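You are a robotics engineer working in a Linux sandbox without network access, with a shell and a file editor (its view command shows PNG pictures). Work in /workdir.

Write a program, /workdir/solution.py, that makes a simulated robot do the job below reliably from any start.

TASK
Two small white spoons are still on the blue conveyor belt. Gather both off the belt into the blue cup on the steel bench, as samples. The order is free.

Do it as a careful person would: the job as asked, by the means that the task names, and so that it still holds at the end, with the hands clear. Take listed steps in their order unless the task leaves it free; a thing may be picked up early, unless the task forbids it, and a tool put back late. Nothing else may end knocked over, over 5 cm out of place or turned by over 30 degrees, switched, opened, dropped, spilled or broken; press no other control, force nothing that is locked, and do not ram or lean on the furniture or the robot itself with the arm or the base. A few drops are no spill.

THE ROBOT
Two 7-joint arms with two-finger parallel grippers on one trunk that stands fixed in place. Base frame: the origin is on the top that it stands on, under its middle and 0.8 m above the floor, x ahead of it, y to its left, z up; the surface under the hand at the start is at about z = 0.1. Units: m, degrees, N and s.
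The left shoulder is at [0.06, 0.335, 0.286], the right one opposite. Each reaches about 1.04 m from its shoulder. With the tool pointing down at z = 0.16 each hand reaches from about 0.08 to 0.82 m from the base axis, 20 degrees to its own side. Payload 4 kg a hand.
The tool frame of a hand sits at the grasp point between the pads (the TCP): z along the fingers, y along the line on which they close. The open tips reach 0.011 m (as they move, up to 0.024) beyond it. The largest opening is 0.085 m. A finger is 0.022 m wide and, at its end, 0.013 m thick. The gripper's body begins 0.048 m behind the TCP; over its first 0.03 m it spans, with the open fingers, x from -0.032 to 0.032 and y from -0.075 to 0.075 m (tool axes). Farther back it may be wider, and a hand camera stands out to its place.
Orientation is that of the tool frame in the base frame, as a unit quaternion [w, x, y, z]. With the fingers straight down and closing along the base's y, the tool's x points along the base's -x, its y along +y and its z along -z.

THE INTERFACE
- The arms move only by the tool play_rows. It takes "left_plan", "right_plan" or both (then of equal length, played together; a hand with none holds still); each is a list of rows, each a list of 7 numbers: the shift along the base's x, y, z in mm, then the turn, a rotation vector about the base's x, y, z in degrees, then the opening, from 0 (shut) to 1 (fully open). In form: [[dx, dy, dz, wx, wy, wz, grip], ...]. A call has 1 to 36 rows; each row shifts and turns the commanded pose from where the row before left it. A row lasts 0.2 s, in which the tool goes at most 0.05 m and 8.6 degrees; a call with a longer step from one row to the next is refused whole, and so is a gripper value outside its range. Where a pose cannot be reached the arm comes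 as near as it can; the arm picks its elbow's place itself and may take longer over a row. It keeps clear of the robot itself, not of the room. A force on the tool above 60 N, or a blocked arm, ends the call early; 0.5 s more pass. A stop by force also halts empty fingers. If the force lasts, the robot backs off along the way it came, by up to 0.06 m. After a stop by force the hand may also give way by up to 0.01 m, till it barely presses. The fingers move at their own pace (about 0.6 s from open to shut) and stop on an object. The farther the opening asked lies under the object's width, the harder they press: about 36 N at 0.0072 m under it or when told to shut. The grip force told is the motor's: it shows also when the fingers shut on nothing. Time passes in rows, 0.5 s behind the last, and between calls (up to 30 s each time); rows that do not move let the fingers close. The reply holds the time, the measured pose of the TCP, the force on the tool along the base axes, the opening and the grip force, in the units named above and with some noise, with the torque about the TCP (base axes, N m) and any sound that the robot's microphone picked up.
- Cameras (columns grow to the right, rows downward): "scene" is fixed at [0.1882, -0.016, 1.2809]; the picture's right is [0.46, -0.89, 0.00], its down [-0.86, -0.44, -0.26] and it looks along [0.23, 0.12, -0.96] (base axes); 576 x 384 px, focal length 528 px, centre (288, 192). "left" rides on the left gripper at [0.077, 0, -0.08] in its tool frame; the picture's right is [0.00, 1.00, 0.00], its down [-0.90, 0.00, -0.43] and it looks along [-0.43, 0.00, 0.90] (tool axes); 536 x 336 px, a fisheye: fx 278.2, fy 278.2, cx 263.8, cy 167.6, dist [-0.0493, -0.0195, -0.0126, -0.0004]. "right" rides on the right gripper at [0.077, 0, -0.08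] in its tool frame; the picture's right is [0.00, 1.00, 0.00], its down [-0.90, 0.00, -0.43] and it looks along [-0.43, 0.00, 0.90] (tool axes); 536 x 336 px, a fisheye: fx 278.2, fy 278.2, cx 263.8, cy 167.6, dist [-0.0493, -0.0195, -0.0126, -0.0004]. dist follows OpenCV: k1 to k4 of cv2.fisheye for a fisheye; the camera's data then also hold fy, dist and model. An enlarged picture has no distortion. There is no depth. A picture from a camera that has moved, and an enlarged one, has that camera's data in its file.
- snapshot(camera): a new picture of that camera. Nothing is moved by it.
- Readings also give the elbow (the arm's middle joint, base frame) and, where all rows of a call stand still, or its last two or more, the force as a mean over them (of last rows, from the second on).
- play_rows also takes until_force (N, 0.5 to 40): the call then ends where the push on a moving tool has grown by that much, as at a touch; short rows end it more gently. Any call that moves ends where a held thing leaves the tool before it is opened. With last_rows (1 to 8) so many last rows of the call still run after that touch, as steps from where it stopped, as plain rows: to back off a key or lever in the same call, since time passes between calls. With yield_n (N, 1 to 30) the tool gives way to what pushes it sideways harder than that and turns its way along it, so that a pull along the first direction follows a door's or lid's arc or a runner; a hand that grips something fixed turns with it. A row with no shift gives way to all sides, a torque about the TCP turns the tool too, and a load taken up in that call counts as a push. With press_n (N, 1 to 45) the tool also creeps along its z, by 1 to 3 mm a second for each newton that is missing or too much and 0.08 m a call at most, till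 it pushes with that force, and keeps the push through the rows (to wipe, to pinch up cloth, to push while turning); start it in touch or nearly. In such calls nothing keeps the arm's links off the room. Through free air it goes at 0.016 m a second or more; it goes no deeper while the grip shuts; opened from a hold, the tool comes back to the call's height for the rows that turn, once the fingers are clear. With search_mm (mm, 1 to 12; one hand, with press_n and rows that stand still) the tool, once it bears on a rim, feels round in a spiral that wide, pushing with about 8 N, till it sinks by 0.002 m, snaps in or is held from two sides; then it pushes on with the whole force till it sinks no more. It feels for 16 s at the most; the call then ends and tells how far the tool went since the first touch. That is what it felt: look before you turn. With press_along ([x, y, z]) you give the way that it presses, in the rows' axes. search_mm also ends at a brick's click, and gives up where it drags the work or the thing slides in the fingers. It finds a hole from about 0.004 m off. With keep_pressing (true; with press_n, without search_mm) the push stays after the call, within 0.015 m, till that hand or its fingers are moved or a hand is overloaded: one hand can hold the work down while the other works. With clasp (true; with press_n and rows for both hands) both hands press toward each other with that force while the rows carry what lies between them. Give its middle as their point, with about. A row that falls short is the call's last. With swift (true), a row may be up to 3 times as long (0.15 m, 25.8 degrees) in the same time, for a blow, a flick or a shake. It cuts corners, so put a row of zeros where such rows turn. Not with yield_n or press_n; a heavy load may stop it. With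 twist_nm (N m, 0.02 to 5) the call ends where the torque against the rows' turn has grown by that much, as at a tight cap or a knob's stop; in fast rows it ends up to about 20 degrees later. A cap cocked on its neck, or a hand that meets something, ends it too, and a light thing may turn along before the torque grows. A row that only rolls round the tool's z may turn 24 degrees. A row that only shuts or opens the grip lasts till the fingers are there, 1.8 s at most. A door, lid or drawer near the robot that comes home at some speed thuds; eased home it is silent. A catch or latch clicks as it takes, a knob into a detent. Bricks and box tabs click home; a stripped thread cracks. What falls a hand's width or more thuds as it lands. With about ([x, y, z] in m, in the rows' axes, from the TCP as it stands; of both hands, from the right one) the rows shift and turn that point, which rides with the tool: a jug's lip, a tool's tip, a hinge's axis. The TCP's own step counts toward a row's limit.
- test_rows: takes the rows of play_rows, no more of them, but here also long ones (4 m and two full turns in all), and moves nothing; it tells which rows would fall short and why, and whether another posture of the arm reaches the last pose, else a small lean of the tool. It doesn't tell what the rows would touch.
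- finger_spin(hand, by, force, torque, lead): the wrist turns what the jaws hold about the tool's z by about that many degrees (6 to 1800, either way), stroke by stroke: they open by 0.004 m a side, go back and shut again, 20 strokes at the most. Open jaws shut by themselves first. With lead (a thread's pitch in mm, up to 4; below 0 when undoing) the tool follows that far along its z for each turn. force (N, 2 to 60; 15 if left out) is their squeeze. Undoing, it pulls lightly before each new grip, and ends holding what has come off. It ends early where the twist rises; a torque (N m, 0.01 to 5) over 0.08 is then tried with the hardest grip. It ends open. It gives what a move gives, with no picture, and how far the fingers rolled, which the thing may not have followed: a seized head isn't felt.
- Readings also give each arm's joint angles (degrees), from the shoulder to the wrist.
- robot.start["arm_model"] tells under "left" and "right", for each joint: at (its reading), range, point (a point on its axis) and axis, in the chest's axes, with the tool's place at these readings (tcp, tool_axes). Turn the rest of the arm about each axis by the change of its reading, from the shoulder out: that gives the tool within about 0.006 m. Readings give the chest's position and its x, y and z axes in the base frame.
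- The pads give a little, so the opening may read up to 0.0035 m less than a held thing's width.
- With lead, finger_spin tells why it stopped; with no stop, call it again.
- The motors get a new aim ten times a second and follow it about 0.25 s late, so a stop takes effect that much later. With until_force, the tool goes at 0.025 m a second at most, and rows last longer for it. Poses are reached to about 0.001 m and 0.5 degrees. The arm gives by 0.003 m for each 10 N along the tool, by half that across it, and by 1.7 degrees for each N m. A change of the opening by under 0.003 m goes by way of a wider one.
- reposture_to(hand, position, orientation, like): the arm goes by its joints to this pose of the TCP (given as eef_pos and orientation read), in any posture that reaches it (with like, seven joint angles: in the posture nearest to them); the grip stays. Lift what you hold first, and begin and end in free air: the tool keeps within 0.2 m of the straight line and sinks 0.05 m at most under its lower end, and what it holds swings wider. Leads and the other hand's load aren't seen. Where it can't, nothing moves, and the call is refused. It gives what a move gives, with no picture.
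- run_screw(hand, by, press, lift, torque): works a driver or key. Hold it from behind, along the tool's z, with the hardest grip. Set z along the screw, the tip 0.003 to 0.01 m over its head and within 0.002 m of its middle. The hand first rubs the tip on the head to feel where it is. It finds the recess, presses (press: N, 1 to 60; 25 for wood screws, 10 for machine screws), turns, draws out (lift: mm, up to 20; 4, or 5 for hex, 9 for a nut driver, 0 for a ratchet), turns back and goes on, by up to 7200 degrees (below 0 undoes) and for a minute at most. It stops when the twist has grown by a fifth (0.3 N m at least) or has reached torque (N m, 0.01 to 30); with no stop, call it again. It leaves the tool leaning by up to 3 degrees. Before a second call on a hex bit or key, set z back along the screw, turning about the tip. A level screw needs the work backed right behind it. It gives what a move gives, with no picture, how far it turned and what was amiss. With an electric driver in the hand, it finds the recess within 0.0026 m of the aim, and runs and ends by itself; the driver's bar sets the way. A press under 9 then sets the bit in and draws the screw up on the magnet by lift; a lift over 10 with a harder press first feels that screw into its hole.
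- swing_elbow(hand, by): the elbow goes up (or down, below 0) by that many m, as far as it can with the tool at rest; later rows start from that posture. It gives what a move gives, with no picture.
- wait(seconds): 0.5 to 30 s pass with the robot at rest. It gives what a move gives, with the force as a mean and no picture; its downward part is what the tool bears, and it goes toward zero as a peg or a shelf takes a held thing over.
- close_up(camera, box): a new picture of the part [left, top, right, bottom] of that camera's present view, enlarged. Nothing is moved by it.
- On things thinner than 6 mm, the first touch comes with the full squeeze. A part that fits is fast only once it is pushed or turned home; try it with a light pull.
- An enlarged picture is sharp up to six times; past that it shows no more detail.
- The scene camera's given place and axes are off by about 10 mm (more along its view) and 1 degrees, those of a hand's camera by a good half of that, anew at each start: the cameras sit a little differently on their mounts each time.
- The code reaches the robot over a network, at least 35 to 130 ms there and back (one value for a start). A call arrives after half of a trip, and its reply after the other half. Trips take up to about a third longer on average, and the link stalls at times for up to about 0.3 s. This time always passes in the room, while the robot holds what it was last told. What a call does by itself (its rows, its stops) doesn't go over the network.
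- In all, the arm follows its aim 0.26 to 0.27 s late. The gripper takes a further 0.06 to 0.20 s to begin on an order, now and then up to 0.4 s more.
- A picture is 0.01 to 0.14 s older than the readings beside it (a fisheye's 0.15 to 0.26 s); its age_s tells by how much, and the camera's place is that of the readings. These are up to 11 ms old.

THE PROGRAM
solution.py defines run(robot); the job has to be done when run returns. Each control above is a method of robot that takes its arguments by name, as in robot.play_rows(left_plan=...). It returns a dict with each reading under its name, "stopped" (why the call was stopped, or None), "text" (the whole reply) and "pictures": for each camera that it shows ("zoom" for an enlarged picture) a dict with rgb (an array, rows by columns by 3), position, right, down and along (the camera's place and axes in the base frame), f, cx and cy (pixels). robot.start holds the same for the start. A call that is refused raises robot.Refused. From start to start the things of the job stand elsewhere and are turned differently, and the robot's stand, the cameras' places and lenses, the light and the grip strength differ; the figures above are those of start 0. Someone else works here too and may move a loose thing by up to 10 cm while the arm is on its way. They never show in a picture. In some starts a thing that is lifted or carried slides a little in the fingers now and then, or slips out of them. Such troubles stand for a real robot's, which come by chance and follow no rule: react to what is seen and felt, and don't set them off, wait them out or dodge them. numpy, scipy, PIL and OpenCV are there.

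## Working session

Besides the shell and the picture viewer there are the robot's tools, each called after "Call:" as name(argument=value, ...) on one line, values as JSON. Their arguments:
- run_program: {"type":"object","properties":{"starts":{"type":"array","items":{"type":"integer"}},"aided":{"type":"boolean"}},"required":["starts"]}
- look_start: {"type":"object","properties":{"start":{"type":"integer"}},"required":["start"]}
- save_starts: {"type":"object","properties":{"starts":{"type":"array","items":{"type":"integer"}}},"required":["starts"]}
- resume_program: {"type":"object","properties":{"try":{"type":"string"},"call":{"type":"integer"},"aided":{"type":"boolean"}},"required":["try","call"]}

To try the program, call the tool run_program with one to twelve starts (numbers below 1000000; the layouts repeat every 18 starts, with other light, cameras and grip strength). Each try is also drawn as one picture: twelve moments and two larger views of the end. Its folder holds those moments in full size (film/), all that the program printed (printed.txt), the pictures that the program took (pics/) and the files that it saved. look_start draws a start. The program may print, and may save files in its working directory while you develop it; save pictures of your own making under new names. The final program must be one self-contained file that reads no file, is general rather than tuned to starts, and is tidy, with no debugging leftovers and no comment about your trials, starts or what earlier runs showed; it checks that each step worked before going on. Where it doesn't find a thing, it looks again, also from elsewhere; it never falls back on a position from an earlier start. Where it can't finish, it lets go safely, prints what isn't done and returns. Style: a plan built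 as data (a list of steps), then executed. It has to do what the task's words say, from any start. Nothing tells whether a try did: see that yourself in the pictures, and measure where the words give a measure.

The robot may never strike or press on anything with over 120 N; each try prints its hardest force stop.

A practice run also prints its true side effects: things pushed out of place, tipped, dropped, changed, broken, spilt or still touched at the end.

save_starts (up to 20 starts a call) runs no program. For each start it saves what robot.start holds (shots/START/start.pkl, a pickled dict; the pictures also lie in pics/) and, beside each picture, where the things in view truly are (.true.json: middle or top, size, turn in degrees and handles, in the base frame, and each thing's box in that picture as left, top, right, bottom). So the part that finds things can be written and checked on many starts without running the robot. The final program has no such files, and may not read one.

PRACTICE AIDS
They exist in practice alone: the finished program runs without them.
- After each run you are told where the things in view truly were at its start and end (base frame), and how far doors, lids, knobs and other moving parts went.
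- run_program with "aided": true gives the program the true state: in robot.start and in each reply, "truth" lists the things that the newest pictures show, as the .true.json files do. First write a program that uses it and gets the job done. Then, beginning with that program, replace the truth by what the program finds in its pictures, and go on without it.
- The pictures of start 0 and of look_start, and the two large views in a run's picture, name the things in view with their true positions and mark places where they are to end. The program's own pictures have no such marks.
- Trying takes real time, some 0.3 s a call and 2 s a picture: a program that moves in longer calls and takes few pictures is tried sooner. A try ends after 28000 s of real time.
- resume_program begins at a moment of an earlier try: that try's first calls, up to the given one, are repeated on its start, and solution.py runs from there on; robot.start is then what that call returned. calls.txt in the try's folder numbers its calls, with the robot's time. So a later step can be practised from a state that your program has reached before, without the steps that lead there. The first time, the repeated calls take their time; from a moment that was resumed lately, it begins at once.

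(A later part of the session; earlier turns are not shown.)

Call:
run_program(starts=[153,154,155,156,157,158,159,160,161,162,163,164])

```text
start 153: the program ran to its end; ended at 141 s after 110 calls; force stops 0; side effects: none; picture: runs/044_start153/film.png
truly, at the start (base frame, m): plastic spoon middle [0.588, 0.012, 0.103], turned 22.0 degrees; sample cup middle [0.062, 0.131, 0.028], turned 60.0 degrees; plastic spoon middle [0.507, 0.022, 0.103], turned 110.0 degrees; encoder arm middle [0.381, 0.132, 0.129], turned to -0.0 degrees (shut 0.0, open 100.0); measuring wheel middle [0.365, 0.094, 0.132], turned to -0.0 degrees (shut 0.0, open 360.0); catch tray middle [0.304, -0.071, 0.025], turned -90.0 degrees; tub lid middle [0.35, 0.405, 0.056], turned -90.0 degrees; batch tub middle [0.35, 0.405, 0.029], turned -90.0 degrees; pressure knob middle [0.55, 0.534, 0.232], turned to 180.0 degrees (shut 0.0, open 180.0); scorched spoon middle [0.379, -0.345, 0.007], turned -93.0 degrees; sensor cable middle [0.692, -0.403, 0.14]; inspection dish middle [0.345, -0.375, 0.008], turned -90.0 degrees; air shut-off valve middle [0.55, 0.6, 0.231], turned to 90.0 degrees (shut 0.0, open 90.0); scorched spoon middle [0.314, -0.406, 0.007], turned 86.0 degrees
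truly, at the end (base frame, m): plastic spoon middle [0.056, 0.135, 0.011], turned -22.0 degrees; sample cup middle [0.062, 0.131, 0.028], turned 60.0 degrees; plastic spoon middle [0.073, 0.132, 0.008], turned 113.0 degrees; air shut-off valve middle [0.55, 0.6, 0.231], turned to 90.0 degrees (shut 0.0, open 90.0); measuring wheel middle [0.365, 0.094, 0.132], turned to -0.0 degrees (shut 0.0, open 360.0); pressure knob middle [0.55, 0.534, 0.232], turned to 180.0 degrees (shut 0.0, open 180.0); encoder arm middle [0.381, 0.132, 0.129], turned to -0.0 degrees (shut 0.0, open 100.0); spray bottle trigger middle [0.567, 0.784, 0.225], turned to -0.0 degrees (shut 0.0, open 20.0); catch tray middle [0.304, -0.071, 0.025], turned -90.0 degrees; sensor cable middle [0.692, -0.403, 0.14]; bench scale middle [0.28, 0.55, 0.021], turned -90.0 degrees; tare key middle [0.212, 0.507, 0.036], slid to -0.0 (shut 0.0, open 0.002); pre-inked stamp middle [0.34, 0.75, 0.038], turned -90.0 degrees; marker pen middle [0.39, 0.67, 0.009], turned -10.0 degrees; tub lid middle [0.35, 0.405, 0.056], turned -90.0 degrees; batch card middle [0.23, 0.725, 0.001], turned -86.0 degrees
truly, parts that move: encoder arm turns from 0 (shut) to 100 (open) degrees: -0 at the start, -0 to -0 on the way, -0 at the end; measuring wheel turns from 0 (shut) to 360 (open) degrees: -0 at the start, -0 to -0 on the way, -0 at the end; pressure knob turns from 0 (shut) to 180 (open) degrees: 180 at the start, 180 to 180 on the way, 180 at the end; air shut-off valve turns from 0 (shut) to 90 (open) degrees: 90 at the start, 90 to 90 on the way, 90 at the end; spray bottle trigger turns from 0 (shut) to 20 (open) degrees: -0 at the start, -0 to -0 on the way, -0 at the end; tare key slides from 0 (shut)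 to 2 (open) mm: -0 at the start, -0 to -0 on the way, -0 at the end; front pusher slides from 0 (shut) to 60 (open) mm: 0 at the start, 0 to 0 on the way, 0 at the end
put spoon 2 in the cup: the spoon slipped out of the fingers
Both spoons are in the cup and the belt is clear.

start 154: the program ran to its end; ended at 247 s after 145 calls; force stops 0; side effects: none; picture: runs/044_start154/film.png
truly, at the start (base frame, m): plastic spoon middle [0.538, -0.038, 0.103], turned 22.0 degrees; sample cup middle [0.139, 0.217, 0.028], turned 28.0 degrees; plastic spoon middle [0.538, -0.117, 0.103], turned -26.0 degrees; encoder arm middle [0.331, 0.081, 0.129], turned to -0.0 degrees (shut 0.0, open 100.0); measuring wheel middle [0.315, 0.044, 0.132], turned to -0.0 degrees (shut 0.0, open 360.0); pressure knob middle [0.5, 0.484, 0.232], turned to 180.0 degrees (shut 0.0, open 180.0); tub lid middle [0.3, 0.355, 0.056], turned -90.0 degrees; catch tray middle [0.254, -0.121, 0.025], turned -90.0 degrees; air shut-off valve middle [0.5, 0.55, 0.231], turned to 90.0 degrees (shut 0.0, open 90.0); batch tub middle [0.3, 0.355, 0.029], turned -90.0 degrees; sensor cable middle [0.642, -0.453, 0.14]; scorched spoon middle [0.329, -0.395, 0.007], turned -93.0 degrees; air hose middle [0.771, 0.325, 0.151]; valve cable middle [0.733, 0.33, 0.088]; inspection dish middle [0.295, -0.425, 0.008], turned -90.0 degrees
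truly, at the end (base frame, m): plastic spoon middle [0.141, 0.224, 0.007], turned 81.0 degrees; sample cup middle [0.139, 0.217, 0.028], turned 28.0 degrees; plastic spoon middle [0.128, 0.209, 0.012], turned 146.0 degrees; air shut-off valve middle [0.5, 0.55, 0.231], turned to 90.0 degrees (shut 0.0, open 90.0); pressure knob middle [0.5, 0.484, 0.232], turned to 180.0 degrees (shut 0.0, open 180.0); spray bottle trigger middle [0.518, 0.734, 0.225], turned to -0.0 degrees (shut 0.0, open 20.0); measuring wheel middle [0.315, 0.044, 0.132], turned to -0.0 degrees (shut 0.0, open 360.0); encoder arm middle [0.331, 0.081, 0.129], turned to -0.0 degrees (shut 0.0, open 100.0); catch tray middle [0.254, -0.121, 0.025], turned -90.0 degrees; sensor cable middle [0.642, -0.453, 0.14]; pre-inked stamp middle [0.29, 0.7, 0.038], turned -90.0 degrees; spray bottle middle [0.53, 0.7, 0.135], turned -70.0 degrees; marker pen middle [0.34, 0.62, 0.009], turned -10.0 degrees; sponge middle [0.4, 0.7, 0.016]; bench scale middle [0.23, 0.5, 0.021], turned -90.0 degrees; batch card middle [0.18, 0.675, 0.001], turned -86.0 degrees
truly, parts that move: encoder arm turns from 0 (shut) to 100 (open) degrees: -0 at the start, -0 to -0 on the way, -0 at the end; measuring wheel turns from 0 (shut) to 360 (open) degrees: -0 at the start, -0 to -0 on the way, -0 at the end; pressure knob turns from 0 (shut) to 180 (open) degrees: 180 at the start, 180 to 180 on the way, 180 at the end; air shut-off valve turns from 0 (shut) to 90 (open) degrees: 90 at the start, 90 to 90 on the way, 90 at the end; spray bottle trigger turns from 0 (shut) to 20 (open) degrees: -0 at the start, -0 to -0 on the way, -0 at the end; front pusher slides from 0 (shut) to 60 (open) mm: 0 at the start, 0 to 0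 on the way, 0 at the end; tare key slides from 0 (shut) to 2 (open) mm: -0 at the start, -0 to -0 on the way, -0 at the end
put spoon 2 in the cup: the spoon slipped out of the fingers
put spoon 2 in the cup: the spoon slipped out of the fingers
Both spoons are in the cup and the belt is clear.

start 155: the program ran to its end; ended at 123 s after 100 calls; force stops 0; side effects: none; picture: runs/044_start155/film.png
truly, at the start (base frame, m): plastic spoon middle [0.538, -0.038, 0.103], turned 22.0 degrees; sample cup middle [0.258, 0.207, 0.028], turned 45.0 degrees; plastic spoon middle [0.454, -0.147, 0.103], turned 113.0 degrees; encoder arm middle [0.331, 0.081, 0.129], turned to -0.0 degrees (shut 0.0, open 100.0); measuring wheel middle [0.315, 0.044, 0.132], turned to -0.0 degrees (shut 0.0, open 360.0); pressure knob middle [0.5, 0.484, 0.232], turned to 180.0 degrees (shut 0.0, open 180.0); catch tray middle [0.254, -0.121, 0.025], turned -90.0 degrees; tub lid middle [0.3, 0.355, 0.056], turned -90.0 degrees; air shut-off valve middle [0.5, 0.55, 0.231], turned to 90.0 degrees (shut 0.0, open 90.0); batch tub middle [0.3, 0.355, 0.029], turned -90.0 degrees; scorched spoon middle [0.329, -0.395, 0.007], turned -93.0 degrees; sensor cable middle [0.642, -0.453, 0.14]; air hose middle [0.771, 0.325, 0.151]; valve cable middle [0.733, 0.33, 0.088]; inspection dish middle [0.295, -0.425, 0.008], turned -90.0 degrees
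truly, at the end (base frame, m): plastic spoon middle [0.255, 0.208, 0.007], turned -2.0 degrees; sample cup middle [0.258, 0.207, 0.028], turned 45.0 degrees; plastic spoon middle [0.251, 0.202, 0.013], turned 55.0 degrees; air shut-off valve middle [0.5, 0.55, 0.231], turned to 90.0 degrees (shut 0.0, open 90.0); pressure knob middle [0.5, 0.484, 0.232], turned to 180.0 degrees (shut 0.0, open 180.0); spray bottle trigger middle [0.518, 0.734, 0.225], turned to -0.0 degrees (shut 0.0, open 20.0); measuring wheel middle [0.315, 0.044, 0.132], turned to -0.0 degrees (shut 0.0, open 360.0); encoder arm middle [0.331, 0.081, 0.129], turned to -0.0 degrees (shut 0.0, open 100.0); catch tray middle [0.254, -0.121, 0.025], turned -90.0 degrees; sensor cable middle [0.642, -0.453, 0.14]; pre-inked stamp middle [0.29, 0.7, 0.038], turned -90.0 degrees; spray bottle middle [0.53, 0.7, 0.135], turned -70.0 degrees; marker pen middle [0.34, 0.62, 0.009], turned -10.0 degrees; sponge middle [0.4, 0.7, 0.016]; bench scale middle [0.23, 0.5, 0.021], turned -90.0 degrees; batch card middle [0.18, 0.675, 0.001], turned -86.0 degrees
truly, parts that move: encoder arm turns from 0 (shut) to 100 (open) degrees: -0 at the start, -0 to -0 on the way, -0 at the end; measuring wheel turns from 0 (shut) to 360 (open) degrees: -0 at the start, -0 to -0 on the way, -0 at the end; pressure knob turns from 0 (shut) to 180 (open) degrees: 180 at the start, 180 to 180 on the way, 180 at the end; air shut-off valve turns from 0 (shut) to 90 (open) degrees: 90 at the start, 90 to 90 on the way, 90 at the end; spray bottle trigger turns from 0 (shut) to 20 (open) degrees: -0 at the start, -0 to -0 on the way, -0 at the end; front pusher slides from 0 (shut) to 60 (open) mm: 0 at the start, 0 to 0 on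 the way, 0 at the end; tare key slides from 0 (shut) to 2 (open) mm: -0 at the start, -0 to -0 on the way, -0 at the end; main switch turns from 0 (shut) to 90 (open) degrees: 90 at the start, 90 to 90 on the way, 90 at the end
put spoon 1 in the cup: the spoon slipped out of the fingers
Both spoons are in the cup and the belt is clear.

start 156: the program ran to its end; ended at 122 s after 97 calls; force stops 0; side effects: none; picture: runs/044_start156/film.png
truly, at the start (base frame, m): plastic spoon middle [0.588, -0.038, 0.103], turned 22.0 degrees; sample cup middle [0.139, 0.14, 0.028], turned -63.0 degrees; plastic spoon middle [0.618, -0.211, 0.103], turned -156.0 degrees; encoder arm middle [0.381, 0.081, 0.129], turned to -0.0 degrees (shut 0.0, open 100.0); measuring wheel middle [0.365, 0.044, 0.132], turned to -0.0 degrees (shut 0.0, open 360.0); tub lid middle [0.35, 0.355, 0.056], turned -90.0 degrees; pressure knob middle [0.55, 0.484, 0.232], turned to 180.0 degrees (shut 0.0, open 180.0); batch tub middle [0.35, 0.355, 0.029], turned -90.0 degrees; catch tray middle [0.304, -0.121, 0.025], turned -90.0 degrees; scorched spoon middle [0.379, -0.395, 0.007], turned -93.0 degrees; air shut-off valve middle [0.55, 0.55, 0.231], turned to 90.0 degrees (shut 0.0, open 90.0); inspection dish middle [0.345, -0.425, 0.008], turned -90.0 degrees; main switch middle [0.371, -0.555, 0.082], turned to 90.0 degrees (shut 0.0, open 90.0); scorched spoon middle [0.314, -0.456, 0.007], turned 86.0 degrees; scrap cup middle [0.225, -0.435, 0.028], turned -90.0 degrees; sensor cable middle [0.692, -0.453, 0.14]
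truly, at the end (base frame, m): plastic spoon middle [0.143, 0.134, 0.007], turned -7.0 degrees; sample cup middle [0.138, 0.139, 0.028], turned -64.0 degrees; plastic spoon middle [0.14, 0.144, 0.012], turned -94.0 degrees; measuring wheel middle [0.365, 0.044, 0.132], turned to -0.0 degrees (shut 0.0, open 360.0); air shut-off valve middle [0.55, 0.55, 0.231], turned to 90.0 degrees (shut 0.0, open 90.0); encoder arm middle [0.381, 0.081, 0.129], turned to -0.0 degrees (shut 0.0, open 100.0); pressure knob middle [0.55, 0.484, 0.232], turned to 180.0 degrees (shut 0.0, open 180.0); spray bottle trigger middle [0.568, 0.734, 0.225], turned to -0.0 degrees (shut 0.0, open 20.0); sensor cable middle [0.692, -0.453, 0.14]; catch tray middle [0.304, -0.121, 0.025], turned -90.0 degrees; pre-inked stamp middle [0.34, 0.7, 0.038], turned -90.0 degrees; bench scale middle [0.28, 0.5, 0.021], turned -90.0 degrees; marker pen middle [0.39, 0.62, 0.009], turned -10.0 degrees; batch card middle [0.23, 0.675, 0.001], turned -86.0 degrees; tare key middle [0.212, 0.457, 0.036], slid to -0.0 (shut 0.0, open 0.002); spray bottle middle [0.58, 0.7, 0.135], turned -70.0 degrees
truly, parts that move: encoder arm turns from 0 (shut) to 100 (open) degrees: -0 at the start, -0 to -0 on the way, -0 at the end; measuring wheel turns from 0 (shut) to 360 (open) degrees: -0 at the start, -0 to -0 on the way, -0 at the end; pressure knob turns from 0 (shut) to 180 (open) degrees: 180 at the start, 180 to 180 on the way, 180 at the end; air shut-off valve turns from 0 (shut) to 90 (open) degrees: 90 at the start, 90 to 90 on the way, 90 at the end; main switch turns from 0 (shut) to 90 (open) degrees: 90 at the start, 90 to 90 on the way, 90 at the end; spray bottle trigger turns from 0 (shut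) to 20 (open) degrees: -0 at the start, -0 to -0 on the way, -0 at the end; front pusher slides from 0 (shut) to 60 (open) mm: 0 at the start, 0 to 0 on the way, 0 at the end; tare key slides from 0 (shut) to 2 (open) mm: -0 at the start, -0 to -0 on the way, -0 at the end
put spoon 1 in the cup: the spoon is no longer where it was
Both spoons are in the cup and the belt is clear.

start 157: the program ran to its end; ended at 134 s after 102 calls; force stops 0; side effects: none; picture: runs/044_start157/film.png
truly, at the start (base frame, m): plastic spoon middle [0.588, -0.388, 0.103], turned 22.0 degrees; sample cup middle [0.199, 0.011, 0.028], turned -21.0 degrees; plastic spoon middle [0.496, -0.368, 0.103], turned 39.0 degrees; pressure knob middle [0.55, 0.134, 0.232], turned to 180.0 degrees (shut 0.0, open 180.0); measuring wheel middle [0.365, -0.306, 0.132], turned to -0.0 degrees (shut 0.0, open 360.0); encoder arm middle [0.381, -0.268, 0.129], turned to -0.0 degrees (shut 0.0, open 100.0); tub lid middle [0.35, 0.005, 0.056], turned -90.0 degrees; air shut-off valve middle [0.55, 0.2, 0.231], turned to 90.0 degrees (shut 0.0, open 90.0); batch tub middle [0.35, 0.005, 0.029], turned -90.0 degrees; catch tray middle [0.304, -0.471, 0.025], turned -90.0 degrees; tare key middle [0.212, 0.107, 0.036], slid to -0.0 (shut 0.0, open 0.002); bench scale middle [0.28, 0.15, 0.021], turned -90.0 degrees; condensate cup middle [0.55, 0.139, 0.035], turned -90.0 degrees; scorched spoon middle [0.379, -0.745, 0.007], turned -93.0 degrees
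truly, at the end (base frame, m): plastic spoon middle [0.203, 0.013, 0.007], turned 0.0 degrees; sample cup middle [0.199, 0.011, 0.028], turned -21.0 degrees; plastic spoon middle [0.202, -0.002, 0.008], turned -6.0 degrees; measuring wheel middle [0.365, -0.306, 0.132], turned to -0.0 degrees (shut 0.0, open 360.0); encoder arm middle [0.381, -0.268, 0.129], turned to -0.0 degrees (shut 0.0, open 100.0); catch tray middle [0.304, -0.471, 0.025], turned -90.0 degrees; sensor cable middle [0.692, -0.803, 0.14]; spray bottle trigger middle [0.567, 0.384, 0.225], turned to -0.0 degrees (shut 0.0, open 20.0); scorched spoon middle [0.379, -0.745, 0.007], turned -93.0 degrees
truly, parts that move: pressure knob turns from 0 (shut) to 180 (open) degrees: 180 at the start, 180 to 180 on the way, 180 at the end; measuring wheel turns from 0 (shut) to 360 (open) degrees: -0 at the start, -0 to -0 on the way, -0 at the end; encoder arm turns from 0 (shut) to 100 (open) degrees: -0 at the start, -0 to -0 on the way, -0 at the end; air shut-off valve turns from 0 (shut) to 90 (open) degrees: 90 at the start, 90 to 90 on the way, 90 at the end; tare key slides from 0 (shut) to 2 (open) mm: -0 at the start, -0 to -0 on the way, -0 at the end; spray bottle trigger turns from 0 (shut) to 20 (open) degrees: -0 at the start, -0 to -0 on the way, -0 at the end; main switch turns from 0 (shut) to 90 (open) degrees: 90 at the start, 90 to 90 on the way, 90 at the end; front pusher slides from 0 (shut) to 60 (open) mm: 0 at the start, 0 to 0 on the way, 0 at the end
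put spoon 1 in the cup: the spoon is no longer where it was
Both spoons are in the cup and the belt is clear.

start 158: the program ran to its end; ended at 111 s after 96 calls; force stops 0; side effects: none; picture: runs/044_start158/film.png
truly, at the start (base frame, m): plastic spoon middle [0.538, 0.012, 0.103], turned 22.0 degrees; sample cup middle [0.041, 0.16, 0.028], turned -104.0 degrees; plastic spoon middle [0.62, -0.154, 0.103], turned -47.0 degrees; encoder arm middle [0.331, 0.131, 0.129], turned to -0.0 degrees (shut 0.0, open 100.0); measuring wheel middle [0.315, 0.094, 0.132], turned to -0.0 degrees (shut 0.0, open 360.0); catch tray middle [0.254, -0.071, 0.025], turned -90.0 degrees; tub lid middle [0.3, 0.405, 0.056], turned -90.0 degrees; scorched spoon middle [0.329, -0.345, 0.007], turned -93.0 degrees; pressure knob middle [0.5, 0.534, 0.232], turned to 180.0 degrees (shut 0.0, open 180.0); batch tub middle [0.3, 0.405, 0.029], turned -90.0 degrees
truly, at the end (base frame, m): plastic spoon middle [0.043, 0.153, 0.007], turned -40.0 degrees; sample cup middle [0.041, 0.16, 0.028], turned -104.0 degrees; plastic spoon middle [0.047, 0.154, 0.014], turned -141.0 degrees; air shut-off valve middle [0.5, 0.6, 0.231], turned to 90.0 degrees (shut 0.0, open 90.0); pressure knob middle [0.5, 0.534, 0.232], turned to 180.0 degrees (shut 0.0, open 180.0); measuring wheel middle [0.315, 0.094, 0.132], turned to -0.0 degrees (shut 0.0, open 360.0); encoder arm middle [0.331, 0.131, 0.129], turned to -0.0 degrees (shut 0.0, open 100.0); spray bottle trigger middle [0.518, 0.784, 0.225], turned to -0.0 degrees (shut 0.0, open 20.0); catch tray middle [0.254, -0.071, 0.025], turned -90.0 degrees; sensor cable middle [0.642, -0.403, 0.14];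 bench scale middle [0.23, 0.55, 0.021], turned -90.0 degrees; pre-inked stamp middle [0.29, 0.75, 0.038], turned -90.0 degrees; marker pen middle [0.34, 0.67, 0.009], turned -10.0 degrees; spray bottle middle [0.53, 0.75, 0.135], turned -70.0 degrees; tub lid middle [0.3, 0.405, 0.056], turned -90.0 degrees; tare key middle [0.162, 0.507, 0.036], slid to -0.0 (shut 0.0, open 0.002)
truly, parts that move: encoder arm turns from 0 (shut) to 100 (open) degrees: -0 at the start, -0 to -0 on the way, -0 at the end; measuring wheel turns from 0 (shut) to 360 (open) degrees: -0 at the start, -0 to -0 on the way, -0 at the end; pressure knob turns from 0 (shut) to 180 (open) degrees: 180 at the start, 180 to 180 on the way, 180 at the end; air shut-off valve turns from 0 (shut) to 90 (open) degrees: 90 at the start, 90 to 90 on the way, 90 at the end; spray bottle trigger turns from 0 (shut) to 20 (open) degrees: -0 at the start, -0 to -0 on the way, -0 at the end; tare key slides from 0 (shut) to 2 (open) mm: -0 at the start, -0 to -0 on the way, -0 at the end; front pusher slides from 0 (shut) to 60 (open) mm: 0 at the start, 0 to 0 on the way, 0 at the end
Both spoons are in the cup and the belt is clear.

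start 159: the program ran to its end; ended at 112 s after 84 calls; force stops 0; side effects: none; picture: runs/044_start159/film.png
truly, at the start (base frame, m): plastic spoon middle [0.538, 0.012, 0.103], turned 22.0 degrees; sample cup middle [0.176, 0.249, 0.028], turned -112.0 degrees; plastic spoon middle [0.569, -0.055, 0.103], turned -80.0 degrees; encoder arm middle [0.331, 0.131, 0.129], turned to -0.0 degrees (shut 0.0, open 100.0); measuring wheel middle [0.315, 0.094, 0.132], turned to -0.0 degrees (shut 0.0, open 360.0); pressure knob middle [0.5, 0.534, 0.232], turned to 180.0 degrees (shut 0.0, open 180.0); catch tray middle [0.254, -0.071, 0.025], turned -90.0 degrees; tub lid middle [0.3, 0.405, 0.056], turned -90.0 degrees; batch tub middle [0.3, 0.405, 0.029], turned -90.0 degrees; sensor cable middle [0.642, -0.403, 0.14]; air shut-off valve middle [0.5, 0.6, 0.231], turned to 90.0 degrees (shut 0.0, open 90.0); scorched spoon middle [0.329, -0.345, 0.007], turned -93.0 degrees; inspection dish middle [0.295, -0.375, 0.008], turned -90.0 degrees; air hose middle [0.771, 0.375, 0.151]
truly, at the end (base frame, m): plastic spoon middle [0.172, 0.25, 0.013], turned -75.0 degrees; sample cup middle [0.176, 0.249, 0.028], turned -112.0 degrees; plastic spoon middle [0.172, 0.244, 0.008], turned -164.0 degrees; air shut-off valve middle [0.5, 0.6, 0.231], turned to 90.0 degrees (shut 0.0, open 90.0); pressure knob middle [0.5, 0.534, 0.232], turned to 180.0 degrees (shut 0.0, open 180.0); measuring wheel middle [0.315, 0.094, 0.132], turned to -0.0 degrees (shut 0.0, open 360.0); encoder arm middle [0.331, 0.131, 0.129], turned to -0.0 degrees (shut 0.0, open 100.0); spray bottle trigger middle [0.518, 0.784, 0.225], turned to -0.0 degrees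 (shut 0.0, open 20.0); catch tray middle [0.254, -0.071, 0.025], turned -90.0 degrees; sensor cable middle [0.642, -0.403, 0.14]; bench scale middle [0.23, 0.55, 0.021], turned -90.0 degrees; pre-inked stamp middle [0.29, 0.75, 0.038], turned -90.0 degrees; spray bottle middle [0.53, 0.75, 0.135], turned -70.0 degrees; marker pen middle [0.34, 0.67, 0.009], turned -10.0 degrees; tub lid middle [0.3, 0.405, 0.056], turned -90.0 degrees; tare key middle [0.162, 0.507, 0.036], slid to -0.0 (shut 0.0, open 0.002)
truly, parts that move: encoder arm turns from 0 (shut) to 100 (open) degrees: -0 at the start, -0 to -0 on the way, -0 at the end; measuring wheel turns from 0 (shut) to 360 (open) degrees: -0 at the start, -0 to -0 on the way, -0 at the end; pressure knob turns from 0 (shut) to 180 (open) degrees: 180 at the start, 180 to 180 on the way, 180 at the end; air shut-off valve turns from 0 (shut) to 90 (open) degrees: 90 at the start, 90 to 90 on the way, 90 at the end; spray bottle trigger turns from 0 (shut) to 20 (open) degrees: -0 at the start, -0 to -0 on the way, -0 at the end; front pusher slides from 0 (shut) to 60 (open) mm: 0 at the start, 0 to 0 on the way, 0 at the end; tare key slides from 0 (shut) to 2 (open) mm: -0 at the start, -0 to -0 on the way, -0 at the end
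Both spoons are in the cup and the belt is clear.

start 160: the program ran to its end; ended at 129 s after 98 calls; force stops 0; side effects: none; picture: runs/044_start160/film.png
truly, at the start (base frame, m): plastic spoon middle [0.538, 0.012, 0.103], turned 22.0 degrees; sample cup middle [0.188, 0.242, 0.028], turned -67.0 degrees; plastic spoon middle [0.548, -0.098, 0.103], turned -29.0 degrees; encoder arm middle [0.331, 0.131, 0.129], turned to -0.0 degrees (shut 0.0, open 100.0); measuring wheel middle [0.315, 0.094, 0.132], turned to -0.0 degrees (shut 0.0, open 360.0); pressure knob middle [0.5, 0.534, 0.232], turned to 180.0 degrees (shut 0.0, open 180.0); catch tray middle [0.254, -0.071, 0.025], turned -90.0 degrees; tub lid middle [0.3, 0.405, 0.056], turned -90.0 degrees; sensor cable middle [0.642, -0.403, 0.14]; scorched spoon middle [0.329, -0.345, 0.007], turned -93.0 degrees; air shut-off valve middle [0.5, 0.6, 0.231], turned to 90.0 degrees (shut 0.0, open 90.0); batch tub middle [0.3, 0.405, 0.029], turned -90.0 degrees; inspection dish middle [0.295, -0.375, 0.008], turned -90.0 degrees; scorched spoon middle [0.264, -0.406, 0.007], turned 86.0 degrees; main switch middle [0.321, -0.505, 0.082], turned to 90.0 degrees (shut 0.0, open 90.0)
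truly, at the end (base frame, m): plastic spoon middle [0.197, 0.234, 0.011], turned 16.0 degrees; sample cup middle [0.188, 0.242, 0.028], turned -67.0 degrees; plastic spoon middle [0.178, 0.232, 0.008], turned -54.0 degrees; air shut-off valve middle [0.5, 0.6, 0.231], turned to 90.0 degrees (shut 0.0, open 90.0); pressure knob middle [0.5, 0.534, 0.232], turned to 180.0 degrees (shut 0.0, open 180.0); measuring wheel middle [0.315, 0.094, 0.132], turned to -0.0 degrees (shut 0.0, open 360.0); encoder arm middle [0.331, 0.131, 0.129], turned to -0.0 degrees (shut 0.0, open 100.0); spray bottle trigger middle [0.518, 0.784, 0.225], turned to -0.0 degrees (shut 0.0, open 20.0); catch tray middle [0.254, -0.071, 0.025], turned -90.0 degrees; sensor cable middle [0.642, -0.403, 0.14]; bench scale middle [0.23, 0.55, 0.021], turned -90.0 degrees; pre-inked stamp middle [0.29, 0.75, 0.038], turned -90.0 degrees; spray bottle middle [0.53, 0.75, 0.135], turned -70.0 degrees; marker pen middle [0.34, 0.67, 0.009], turned -10.0 degrees; tub lid middle [0.3, 0.405, 0.056], turned -90.0 degrees; tare key middle [0.162, 0.507, 0.036], slid to -0.0 (shut 0.0, open 0.002)
truly, parts that move: encoder arm turns from 0 (shut) to 100 (open) degrees: -0 at the start, -0 to -0 on the way, -0 at the end; measuring wheel turns from 0 (shut) to 360 (open) degrees: -0 at the start, -0 to -0 on the way, -0 at the end; pressure knob turns from 0 (shut) to 180 (open) degrees: 180 at the start, 180 to 180 on the way, 180 at the end; air shut-off valve turns from 0 (shut) to 90 (open) degrees: 90 at the start, 90 to 90 on the way, 90 at the end; main switch turns from 0 (shut) to 90 (open) degrees: 90 at the start, 90 to 90 on the way, 90 at the end; spray bottle trigger turns from 0 (shut)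 to 20 (open) degrees: -0 at the start, -0 to -0 on the way, -0 at the end; front pusher slides from 0 (shut) to 60 (open) mm: 0 at the start, 0 to 0 on the way, 0 at the end; tare key slides from 0 (shut) to 2 (open) mm: -0 at the start, -0 to -0 on the way, -0 at the end
put spoon 2 in the cup: the spoon slipped out of the fingers
Both spoons are in the cup and the belt is clear.

start 161: the program ran to its end; ended at 140 s after 107 calls; force stops 0; side effects: none; picture: runs/044_start161/film.png
truly, at the start (base frame, m): plastic spoon middle [0.538, -0.038, 0.103], turned 22.0 degrees; sample cup middle [0.098, 0.189, 0.028], turned -168.0 degrees; plastic spoon middle [0.412, -0.097, 0.103], turned 144.0 degrees; encoder arm middle [0.331, 0.081, 0.129], turned to -0.0 degrees (shut 0.0, open 100.0); measuring wheel middle [0.315, 0.044, 0.132], turned to -0.0 degrees (shut 0.0, open 360.0); pressure knob middle [0.5, 0.484, 0.232], turned to 180.0 degrees (shut 0.0, open 180.0); tub lid middle [0.3, 0.355, 0.056], turned -90.0 degrees; batch tub middle [0.3, 0.355, 0.029], turned -90.0 degrees; catch tray middle [0.254, -0.121, 0.025], turned -90.0 degrees; air shut-off valve middle [0.5, 0.55, 0.231], turned to 90.0 degrees (shut 0.0, open 90.0); air hose middle [0.771, 0.325, 0.151]; valve cable middle [0.733, 0.33, 0.088]; condensate cup middle [0.5, 0.489, 0.035], turned -90.0 degrees
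truly, at the end (base frame, m): plastic spoon middle [0.113, 0.184, 0.01], turned 63.0 degrees; sample cup middle [0.098, 0.189, 0.028], turned -168.0 degrees; plastic spoon middle [0.098, 0.191, 0.007], turned 53.0 degrees; air shut-off valve middle [0.5, 0.55, 0.231], turned to 90.0 degrees (shut 0.0, open 90.0); pressure knob middle [0.5, 0.484, 0.232], turned to 180.0 degrees (shut 0.0, open 180.0); spray bottle trigger middle [0.518, 0.734, 0.225], turned to -0.0 degrees (shut 0.0, open 20.0); measuring wheel middle [0.315, 0.044, 0.132], turned to -0.0 degrees (shut 0.0, open 360.0); encoder arm middle [0.331, 0.081, 0.129], turned to -0.0 degrees (shut 0.0, open 100.0); catch tray middle [0.254, -0.121, 0.025], turned -90.0 degrees; sensor cable middle [0.642, -0.453, 0.14]; pre-inked stamp middle [0.29, 0.7, 0.038], turned -90.0 degrees; spray bottle middle [0.53, 0.7, 0.135], turned -70.0 degrees; marker pen middle [0.34, 0.62, 0.009], turned -10.0 degrees; sponge middle [0.4, 0.7, 0.016]; bench scale middle [0.23, 0.5, 0.021], turned -90.0 degrees; batch card middle [0.18, 0.675, 0.001], turned -86.0 degrees
truly, parts that move: encoder arm turns from 0 (shut) to 100 (open) degrees: -0 at the start, -0 to -0 on the way, -0 at the end; measuring wheel turns from 0 (shut) to 360 (open) degrees: -0 at the start, -0 to -0 on the way, -0 at the end; pressure knob turns from 0 (shut) to 180 (open) degrees: 180 at the start, 180 to 180 on the way, 180 at the end; air shut-off valve turns from 0 (shut) to 90 (open) degrees: 90 at the start, 90 to 90 on the way, 90 at the end; spray bottle trigger turns from 0 (shut) to 20 (open) degrees: -0 at the start, -0 to -0 on the way, -0 at the end; tare key slides from 0 (shut) to 2 (open) mm: -0 at the start, -0 to -0 on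 the way, -0 at the end; front pusher slides from 0 (shut) to 60 (open) mm: 0 at the start, 0 to 0 on the way, 0 at the end
put spoon 2 in the cup: the spoon slipped out of the fingers
Both spoons are in the cup and the belt is clear.

start 162: the program ran to its end; ended at 119 s after 86 calls; force stops 0; side effects: none; picture: runs/044_start162/film.png
truly, at the start (base frame, m): plastic spoon middle [0.538, 0.012, 0.103], turned 22.0 degrees; sample cup middle [0.409, 0.185, 0.028], turned -28.0 degrees; plastic spoon middle [0.67, 0.046, 0.103], turned -35.0 degrees; encoder arm middle [0.331, 0.131, 0.129], turned to -0.0 degrees (shut 0.0, open 100.0); measuring wheel middle [0.315, 0.094, 0.132], turned to -0.0 degrees (shut 0.0, open 360.0); pressure knob middle [0.5, 0.534, 0.232], turned to 180.0 degrees (shut 0.0, open 180.0); tub lid middle [0.3, 0.405, 0.056], turned -90.0 degrees; batch tub middle [0.3, 0.405, 0.029], turned -90.0 degrees; catch tray middle [0.254, -0.071, 0.025], turned -90.0 degrees; air shut-off valve middle [0.5, 0.6, 0.231], turned to 90.0 degrees (shut 0.0, open 90.0); air hose middle [0.771, 0.375, 0.151]; valve cable middle [0.733, 0.38, 0.088]
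truly, at the end (base frame, m): plastic spoon middle [0.412, 0.179, 0.007], turned 10.0 degrees; sample cup middle [0.408, 0.184, 0.028], turned -29.0 degrees; plastic spoon middle [0.397, 0.177, 0.014], turned -43.0 degrees; air shut-off valve middle [0.5, 0.6, 0.231], turned to 90.0 degrees (shut 0.0, open 90.0); pressure knob middle [0.5, 0.534, 0.232], turned to 180.0 degrees (shut 0.0, open 180.0); measuring wheel middle [0.315, 0.094, 0.132], turned to -0.0 degrees (shut 0.0, open 360.0); encoder arm middle [0.331, 0.131, 0.129], turned to -0.0 degrees (shut 0.0, open 100.0); spray bottle trigger middle [0.518, 0.784, 0.225], turned to -0.0 degrees (shut 0.0, open 20.0); catch tray middle [0.254, -0.071, 0.025], turned -90.0 degrees; sensor cable middle [0.642, -0.403, 0.14]; bench scale middle [0.23, 0.55, 0.021], turned -90.0 degrees; pre-inked stamp middle [0.29, 0.75, 0.038], turned -90.0 degrees; spray bottle middle [0.53, 0.75, 0.135], turned -70.0 degrees; marker pen middle [0.34, 0.67, 0.009], turned -10.0 degrees; tub lid middle [0.3, 0.405, 0.056], turned -90.0 degrees; tare key middle [0.162, 0.507, 0.036], slid to -0.0 (shut 0.0, open 0.002)
truly, parts that move: encoder arm turns from 0 (shut) to 100 (open) degrees: -0 at the start, -0 to -0 on the way, -0 at the end; measuring wheel turns from 0 (shut) to 360 (open) degrees: -0 at the start, -0 to -0 on the way, -0 at the end; pressure knob turns from 0 (shut) to 180 (open) degrees: 180 at the start, 180 to 180 on the way, 180 at the end; air shut-off valve turns from 0 (shut) to 90 (open) degrees: 90 at the start, 90 to 90 on the way, 90 at the end; spray bottle trigger turns from 0 (shut) to 20 (open) degrees: -0 at the start, -0 to -0 on the way, -0 at the end; tare key slides from 0 (shut) to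 2 (open) mm: -0 at the start, -0 to -0 on the way, -0 at the end; front pusher slides from 0 (shut) to 60 (open) mm: 0 at the start, 0 to 0 on the way, 0 at the end; rear pusher slides from 0 (shut) to 60 (open) mm: 0 at the start, 0 to 0 on the way, 0 at the end
Both spoons are in the cup and the belt is clear.

start 163: the program ran to its end; ended at 108 s after 84 calls; force stops 0; side effects: none; picture: runs/044_start163/film.png
truly, at the start (base frame, m): plastic spoon middle [0.588, -0.038, 0.103], turned 22.0 degrees; sample cup middle [0.139, 0.003, 0.028], turned 12.0 degrees; plastic spoon middle [0.522, -0.039, 0.103], turned -87.0 degrees; encoder arm middle [0.381, 0.081, 0.129], turned to -0.0 degrees (shut 0.0, open 100.0); measuring wheel middle [0.365, 0.044, 0.132], turned to -0.0 degrees (shut 0.0, open 360.0); sensor cable middle [0.692, -0.453, 0.14]; scorched spoon middle [0.379, -0.395, 0.007], turned -93.0 degrees; catch tray middle [0.304, -0.121, 0.025], turned -90.0 degrees; inspection dish middle [0.345, -0.425, 0.008], turned -90.0 degrees; main switch middle [0.371, -0.555, 0.082], turned to 90.0 degrees (shut 0.0, open 90.0); scorched spoon middle [0.314, -0.456, 0.007], turned 86.0 degrees; tub lid middle [0.35, 0.355, 0.056], turned -90.0 degrees; speed dial middle [0.295, -0.555, 0.083], turned to 0.0 degrees (shut 0.0, open 120.0); scrap cup middle [0.225, -0.435, 0.028], turned -90.0 degrees; batch tub middle [0.35, 0.355, 0.029], turned -90.0 degrees
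truly, at the end (base frame, m): plastic spoon middle [0.134, 0.001, 0.012], turned -8.0 degrees; sample cup middle [0.139, 0.003, 0.028], turned 12.0 degrees; plastic spoon middle [0.146, 0.003, 0.008], turned -98.0 degrees; measuring wheel middle [0.365, 0.044, 0.132], turned to -0.0 degrees (shut 0.0, open 360.0); air shut-off valve middle [0.55, 0.55, 0.231], turned to 90.0 degrees (shut 0.0, open 90.0); encoder arm middle [0.381, 0.081, 0.129], turned to -0.0 degrees (shut 0.0, open 100.0); pressure knob middle [0.55, 0.484, 0.232], turned to 180.0 degrees (shut 0.0, open 180.0); spray bottle trigger middle [0.568, 0.734, 0.225], turned to -0.0 degrees (shut 0.0, open 20.0); catch tray middle [0.304, -0.121, 0.025], turned -90.0 degrees; sensor cable middle [0.692, -0.453, 0.14]; pre-inked stamp middle [0.34, 0.7, 0.038], turned -90.0 degrees; bench scale middle [0.28, 0.5, 0.021], turned -90.0 degrees; marker pen middle [0.39, 0.62, 0.009], turned -10.0 degrees; batch card middle [0.23, 0.675, 0.001], turned -86.0 degrees; tare key middle [0.212, 0.457, 0.036], slid to -0.0 (shut 0.0, open 0.002); spray bottle middle [0.58, 0.7, 0.135], turned -70.0 degrees
truly, parts that move: encoder arm turns from 0 (shut) to 100 (open) degrees: -0 at the start, -0 to -0 on the way, -0 at the end; measuring wheel turns from 0 (shut) to 360 (open) degrees: -0 at the start, -0 to -0 on the way, -0 at the end; main switch turns from 0 (shut) to 90 (open) degrees: 90 at the start, 90 to 90 on the way, 90 at the end; speed dial turns from 0 (shut) to 120 (open) degrees: 0 at the start, 0 to 0 on the way, 0 at the end; air shut-off valve turns from 0 (shut) to 90 (open) degrees: 90 at the start, 90 to 90 on the way, 90 at the end; pressure knob turns from 0 (shut) to 180 (open) degrees: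 180 at the start, 180 to 180 on the way, 180 at the end; spray bottle trigger turns from 0 (shut) to 20 (open) degrees: -0 at the start, -0 to -0 on the way, -0 at the end; front pusher slides from 0 (shut) to 60 (open) mm: 0 at the start, 0 to 0 on the way, 0 at the end
Both spoons are in the cup and the belt is clear.

start 164: the program ran to its end; ended at 115 s after 84 calls; force stops 0; side effects: none; picture: runs/044_start164/film.png
truly, at the start (base frame, m): plastic spoon middle [0.538, -0.038, 0.103], turned 22.0 degrees; sample cup middle [0.455, 0.16, 0.028], turned 61.0 degrees; plastic spoon middle [0.64, -0.025, 0.103], turned 132.0 degrees; encoder arm middle [0.331, 0.081, 0.129], turned to -0.0 degrees (shut 0.0, open 100.0); measuring wheel middle [0.315, 0.044, 0.132], turned to -0.0 degrees (shut 0.0, open 360.0); pressure knob middle [0.5, 0.484, 0.232], turned to 180.0 degrees (shut 0.0, open 180.0); tub lid middle [0.3, 0.355, 0.056], turned -90.0 degrees; catch tray middle [0.254, -0.121, 0.025], turned -90.0 degrees; air shut-off valve middle [0.5, 0.55, 0.231], turned to 90.0 degrees (shut 0.0, open 90.0); batch tub middle [0.3, 0.355, 0.029], turned -90.0 degrees; sensor cable middle [0.642, -0.453, 0.14]; scorched spoon middle [0.329, -0.395, 0.007], turned -93.0 degrees; air hose middle [0.771, 0.325, 0.151]; valve cable middle [0.733, 0.33, 0.088]
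truly, at the end (base frame, m): plastic spoon middle [0.447, 0.158, 0.012], turned -1.0 degrees; sample cup middle [0.455, 0.16, 0.028], turned 61.0 degrees; plastic spoon middle [0.456, 0.164, 0.008], turned 96.0 degrees; air shut-off valve middle [0.5, 0.55, 0.231], turned to 90.0 degrees (shut 0.0, open 90.0); pressure knob middle [0.5, 0.484, 0.232], turned to 180.0 degrees (shut 0.0, open 180.0); spray bottle trigger middle [0.518, 0.734, 0.225], turned to -0.0 degrees (shut 0.0, open 20.0); measuring wheel middle [0.315, 0.044, 0.132], turned to -0.0 degrees (shut 0.0, open 360.0); encoder arm middle [0.331, 0.081, 0.129], turned to -0.0 degrees (shut 0.0, open 100.0); catch tray middle [0.254, -0.121, 0.025], turned -90.0 degrees; sensor cable middle [0.642, -0.453, 0.14]; pre-inked stamp middle [0.29, 0.7, 0.038], turned -90.0 degrees; spray bottle middle [0.53, 0.7, 0.135], turned -70.0 degrees; marker pen middle [0.34, 0.62, 0.009], turned -10.0 degrees; sponge middle [0.4, 0.7, 0.016]; bench scale middle [0.23, 0.5, 0.021], turned -90.0 degrees; batch card middle [0.18, 0.675, 0.001], turned -86.0 degrees
truly, parts that move: encoder arm turns from 0 (shut) to 100 (open) degrees: -0 at the start, -0 to -0 on the way, -0 at the end; measuring wheel turns from 0 (shut) to 360 (open) degrees: -0 at the start, -0 to -0 on the way, -0 at the end; pressure knob turns from 0 (shut) to 180 (open) degrees: 180 at the start, 180 to 180 on the way, 180 at the end; air shut-off valve turns from 0 (shut) to 90 (open) degrees: 90 at the start, 90 to 90 on the way, 90 at the end; spray bottle trigger turns from 0 (shut) to 20 (open) degrees: -0 at the start, -0 to -0 on the way, -0 at the end; front pusher slides from 0 (shut) to 60 (open) mm: 0 at the start, 0 to 0 on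 the way, 0 at the end; rear pusher slides from 0 (shut) to 60 (open) mm: 0 at the start, 0 to 0 on the way, 0 at the end
Both spoons are in the cup and the belt is clear.
```

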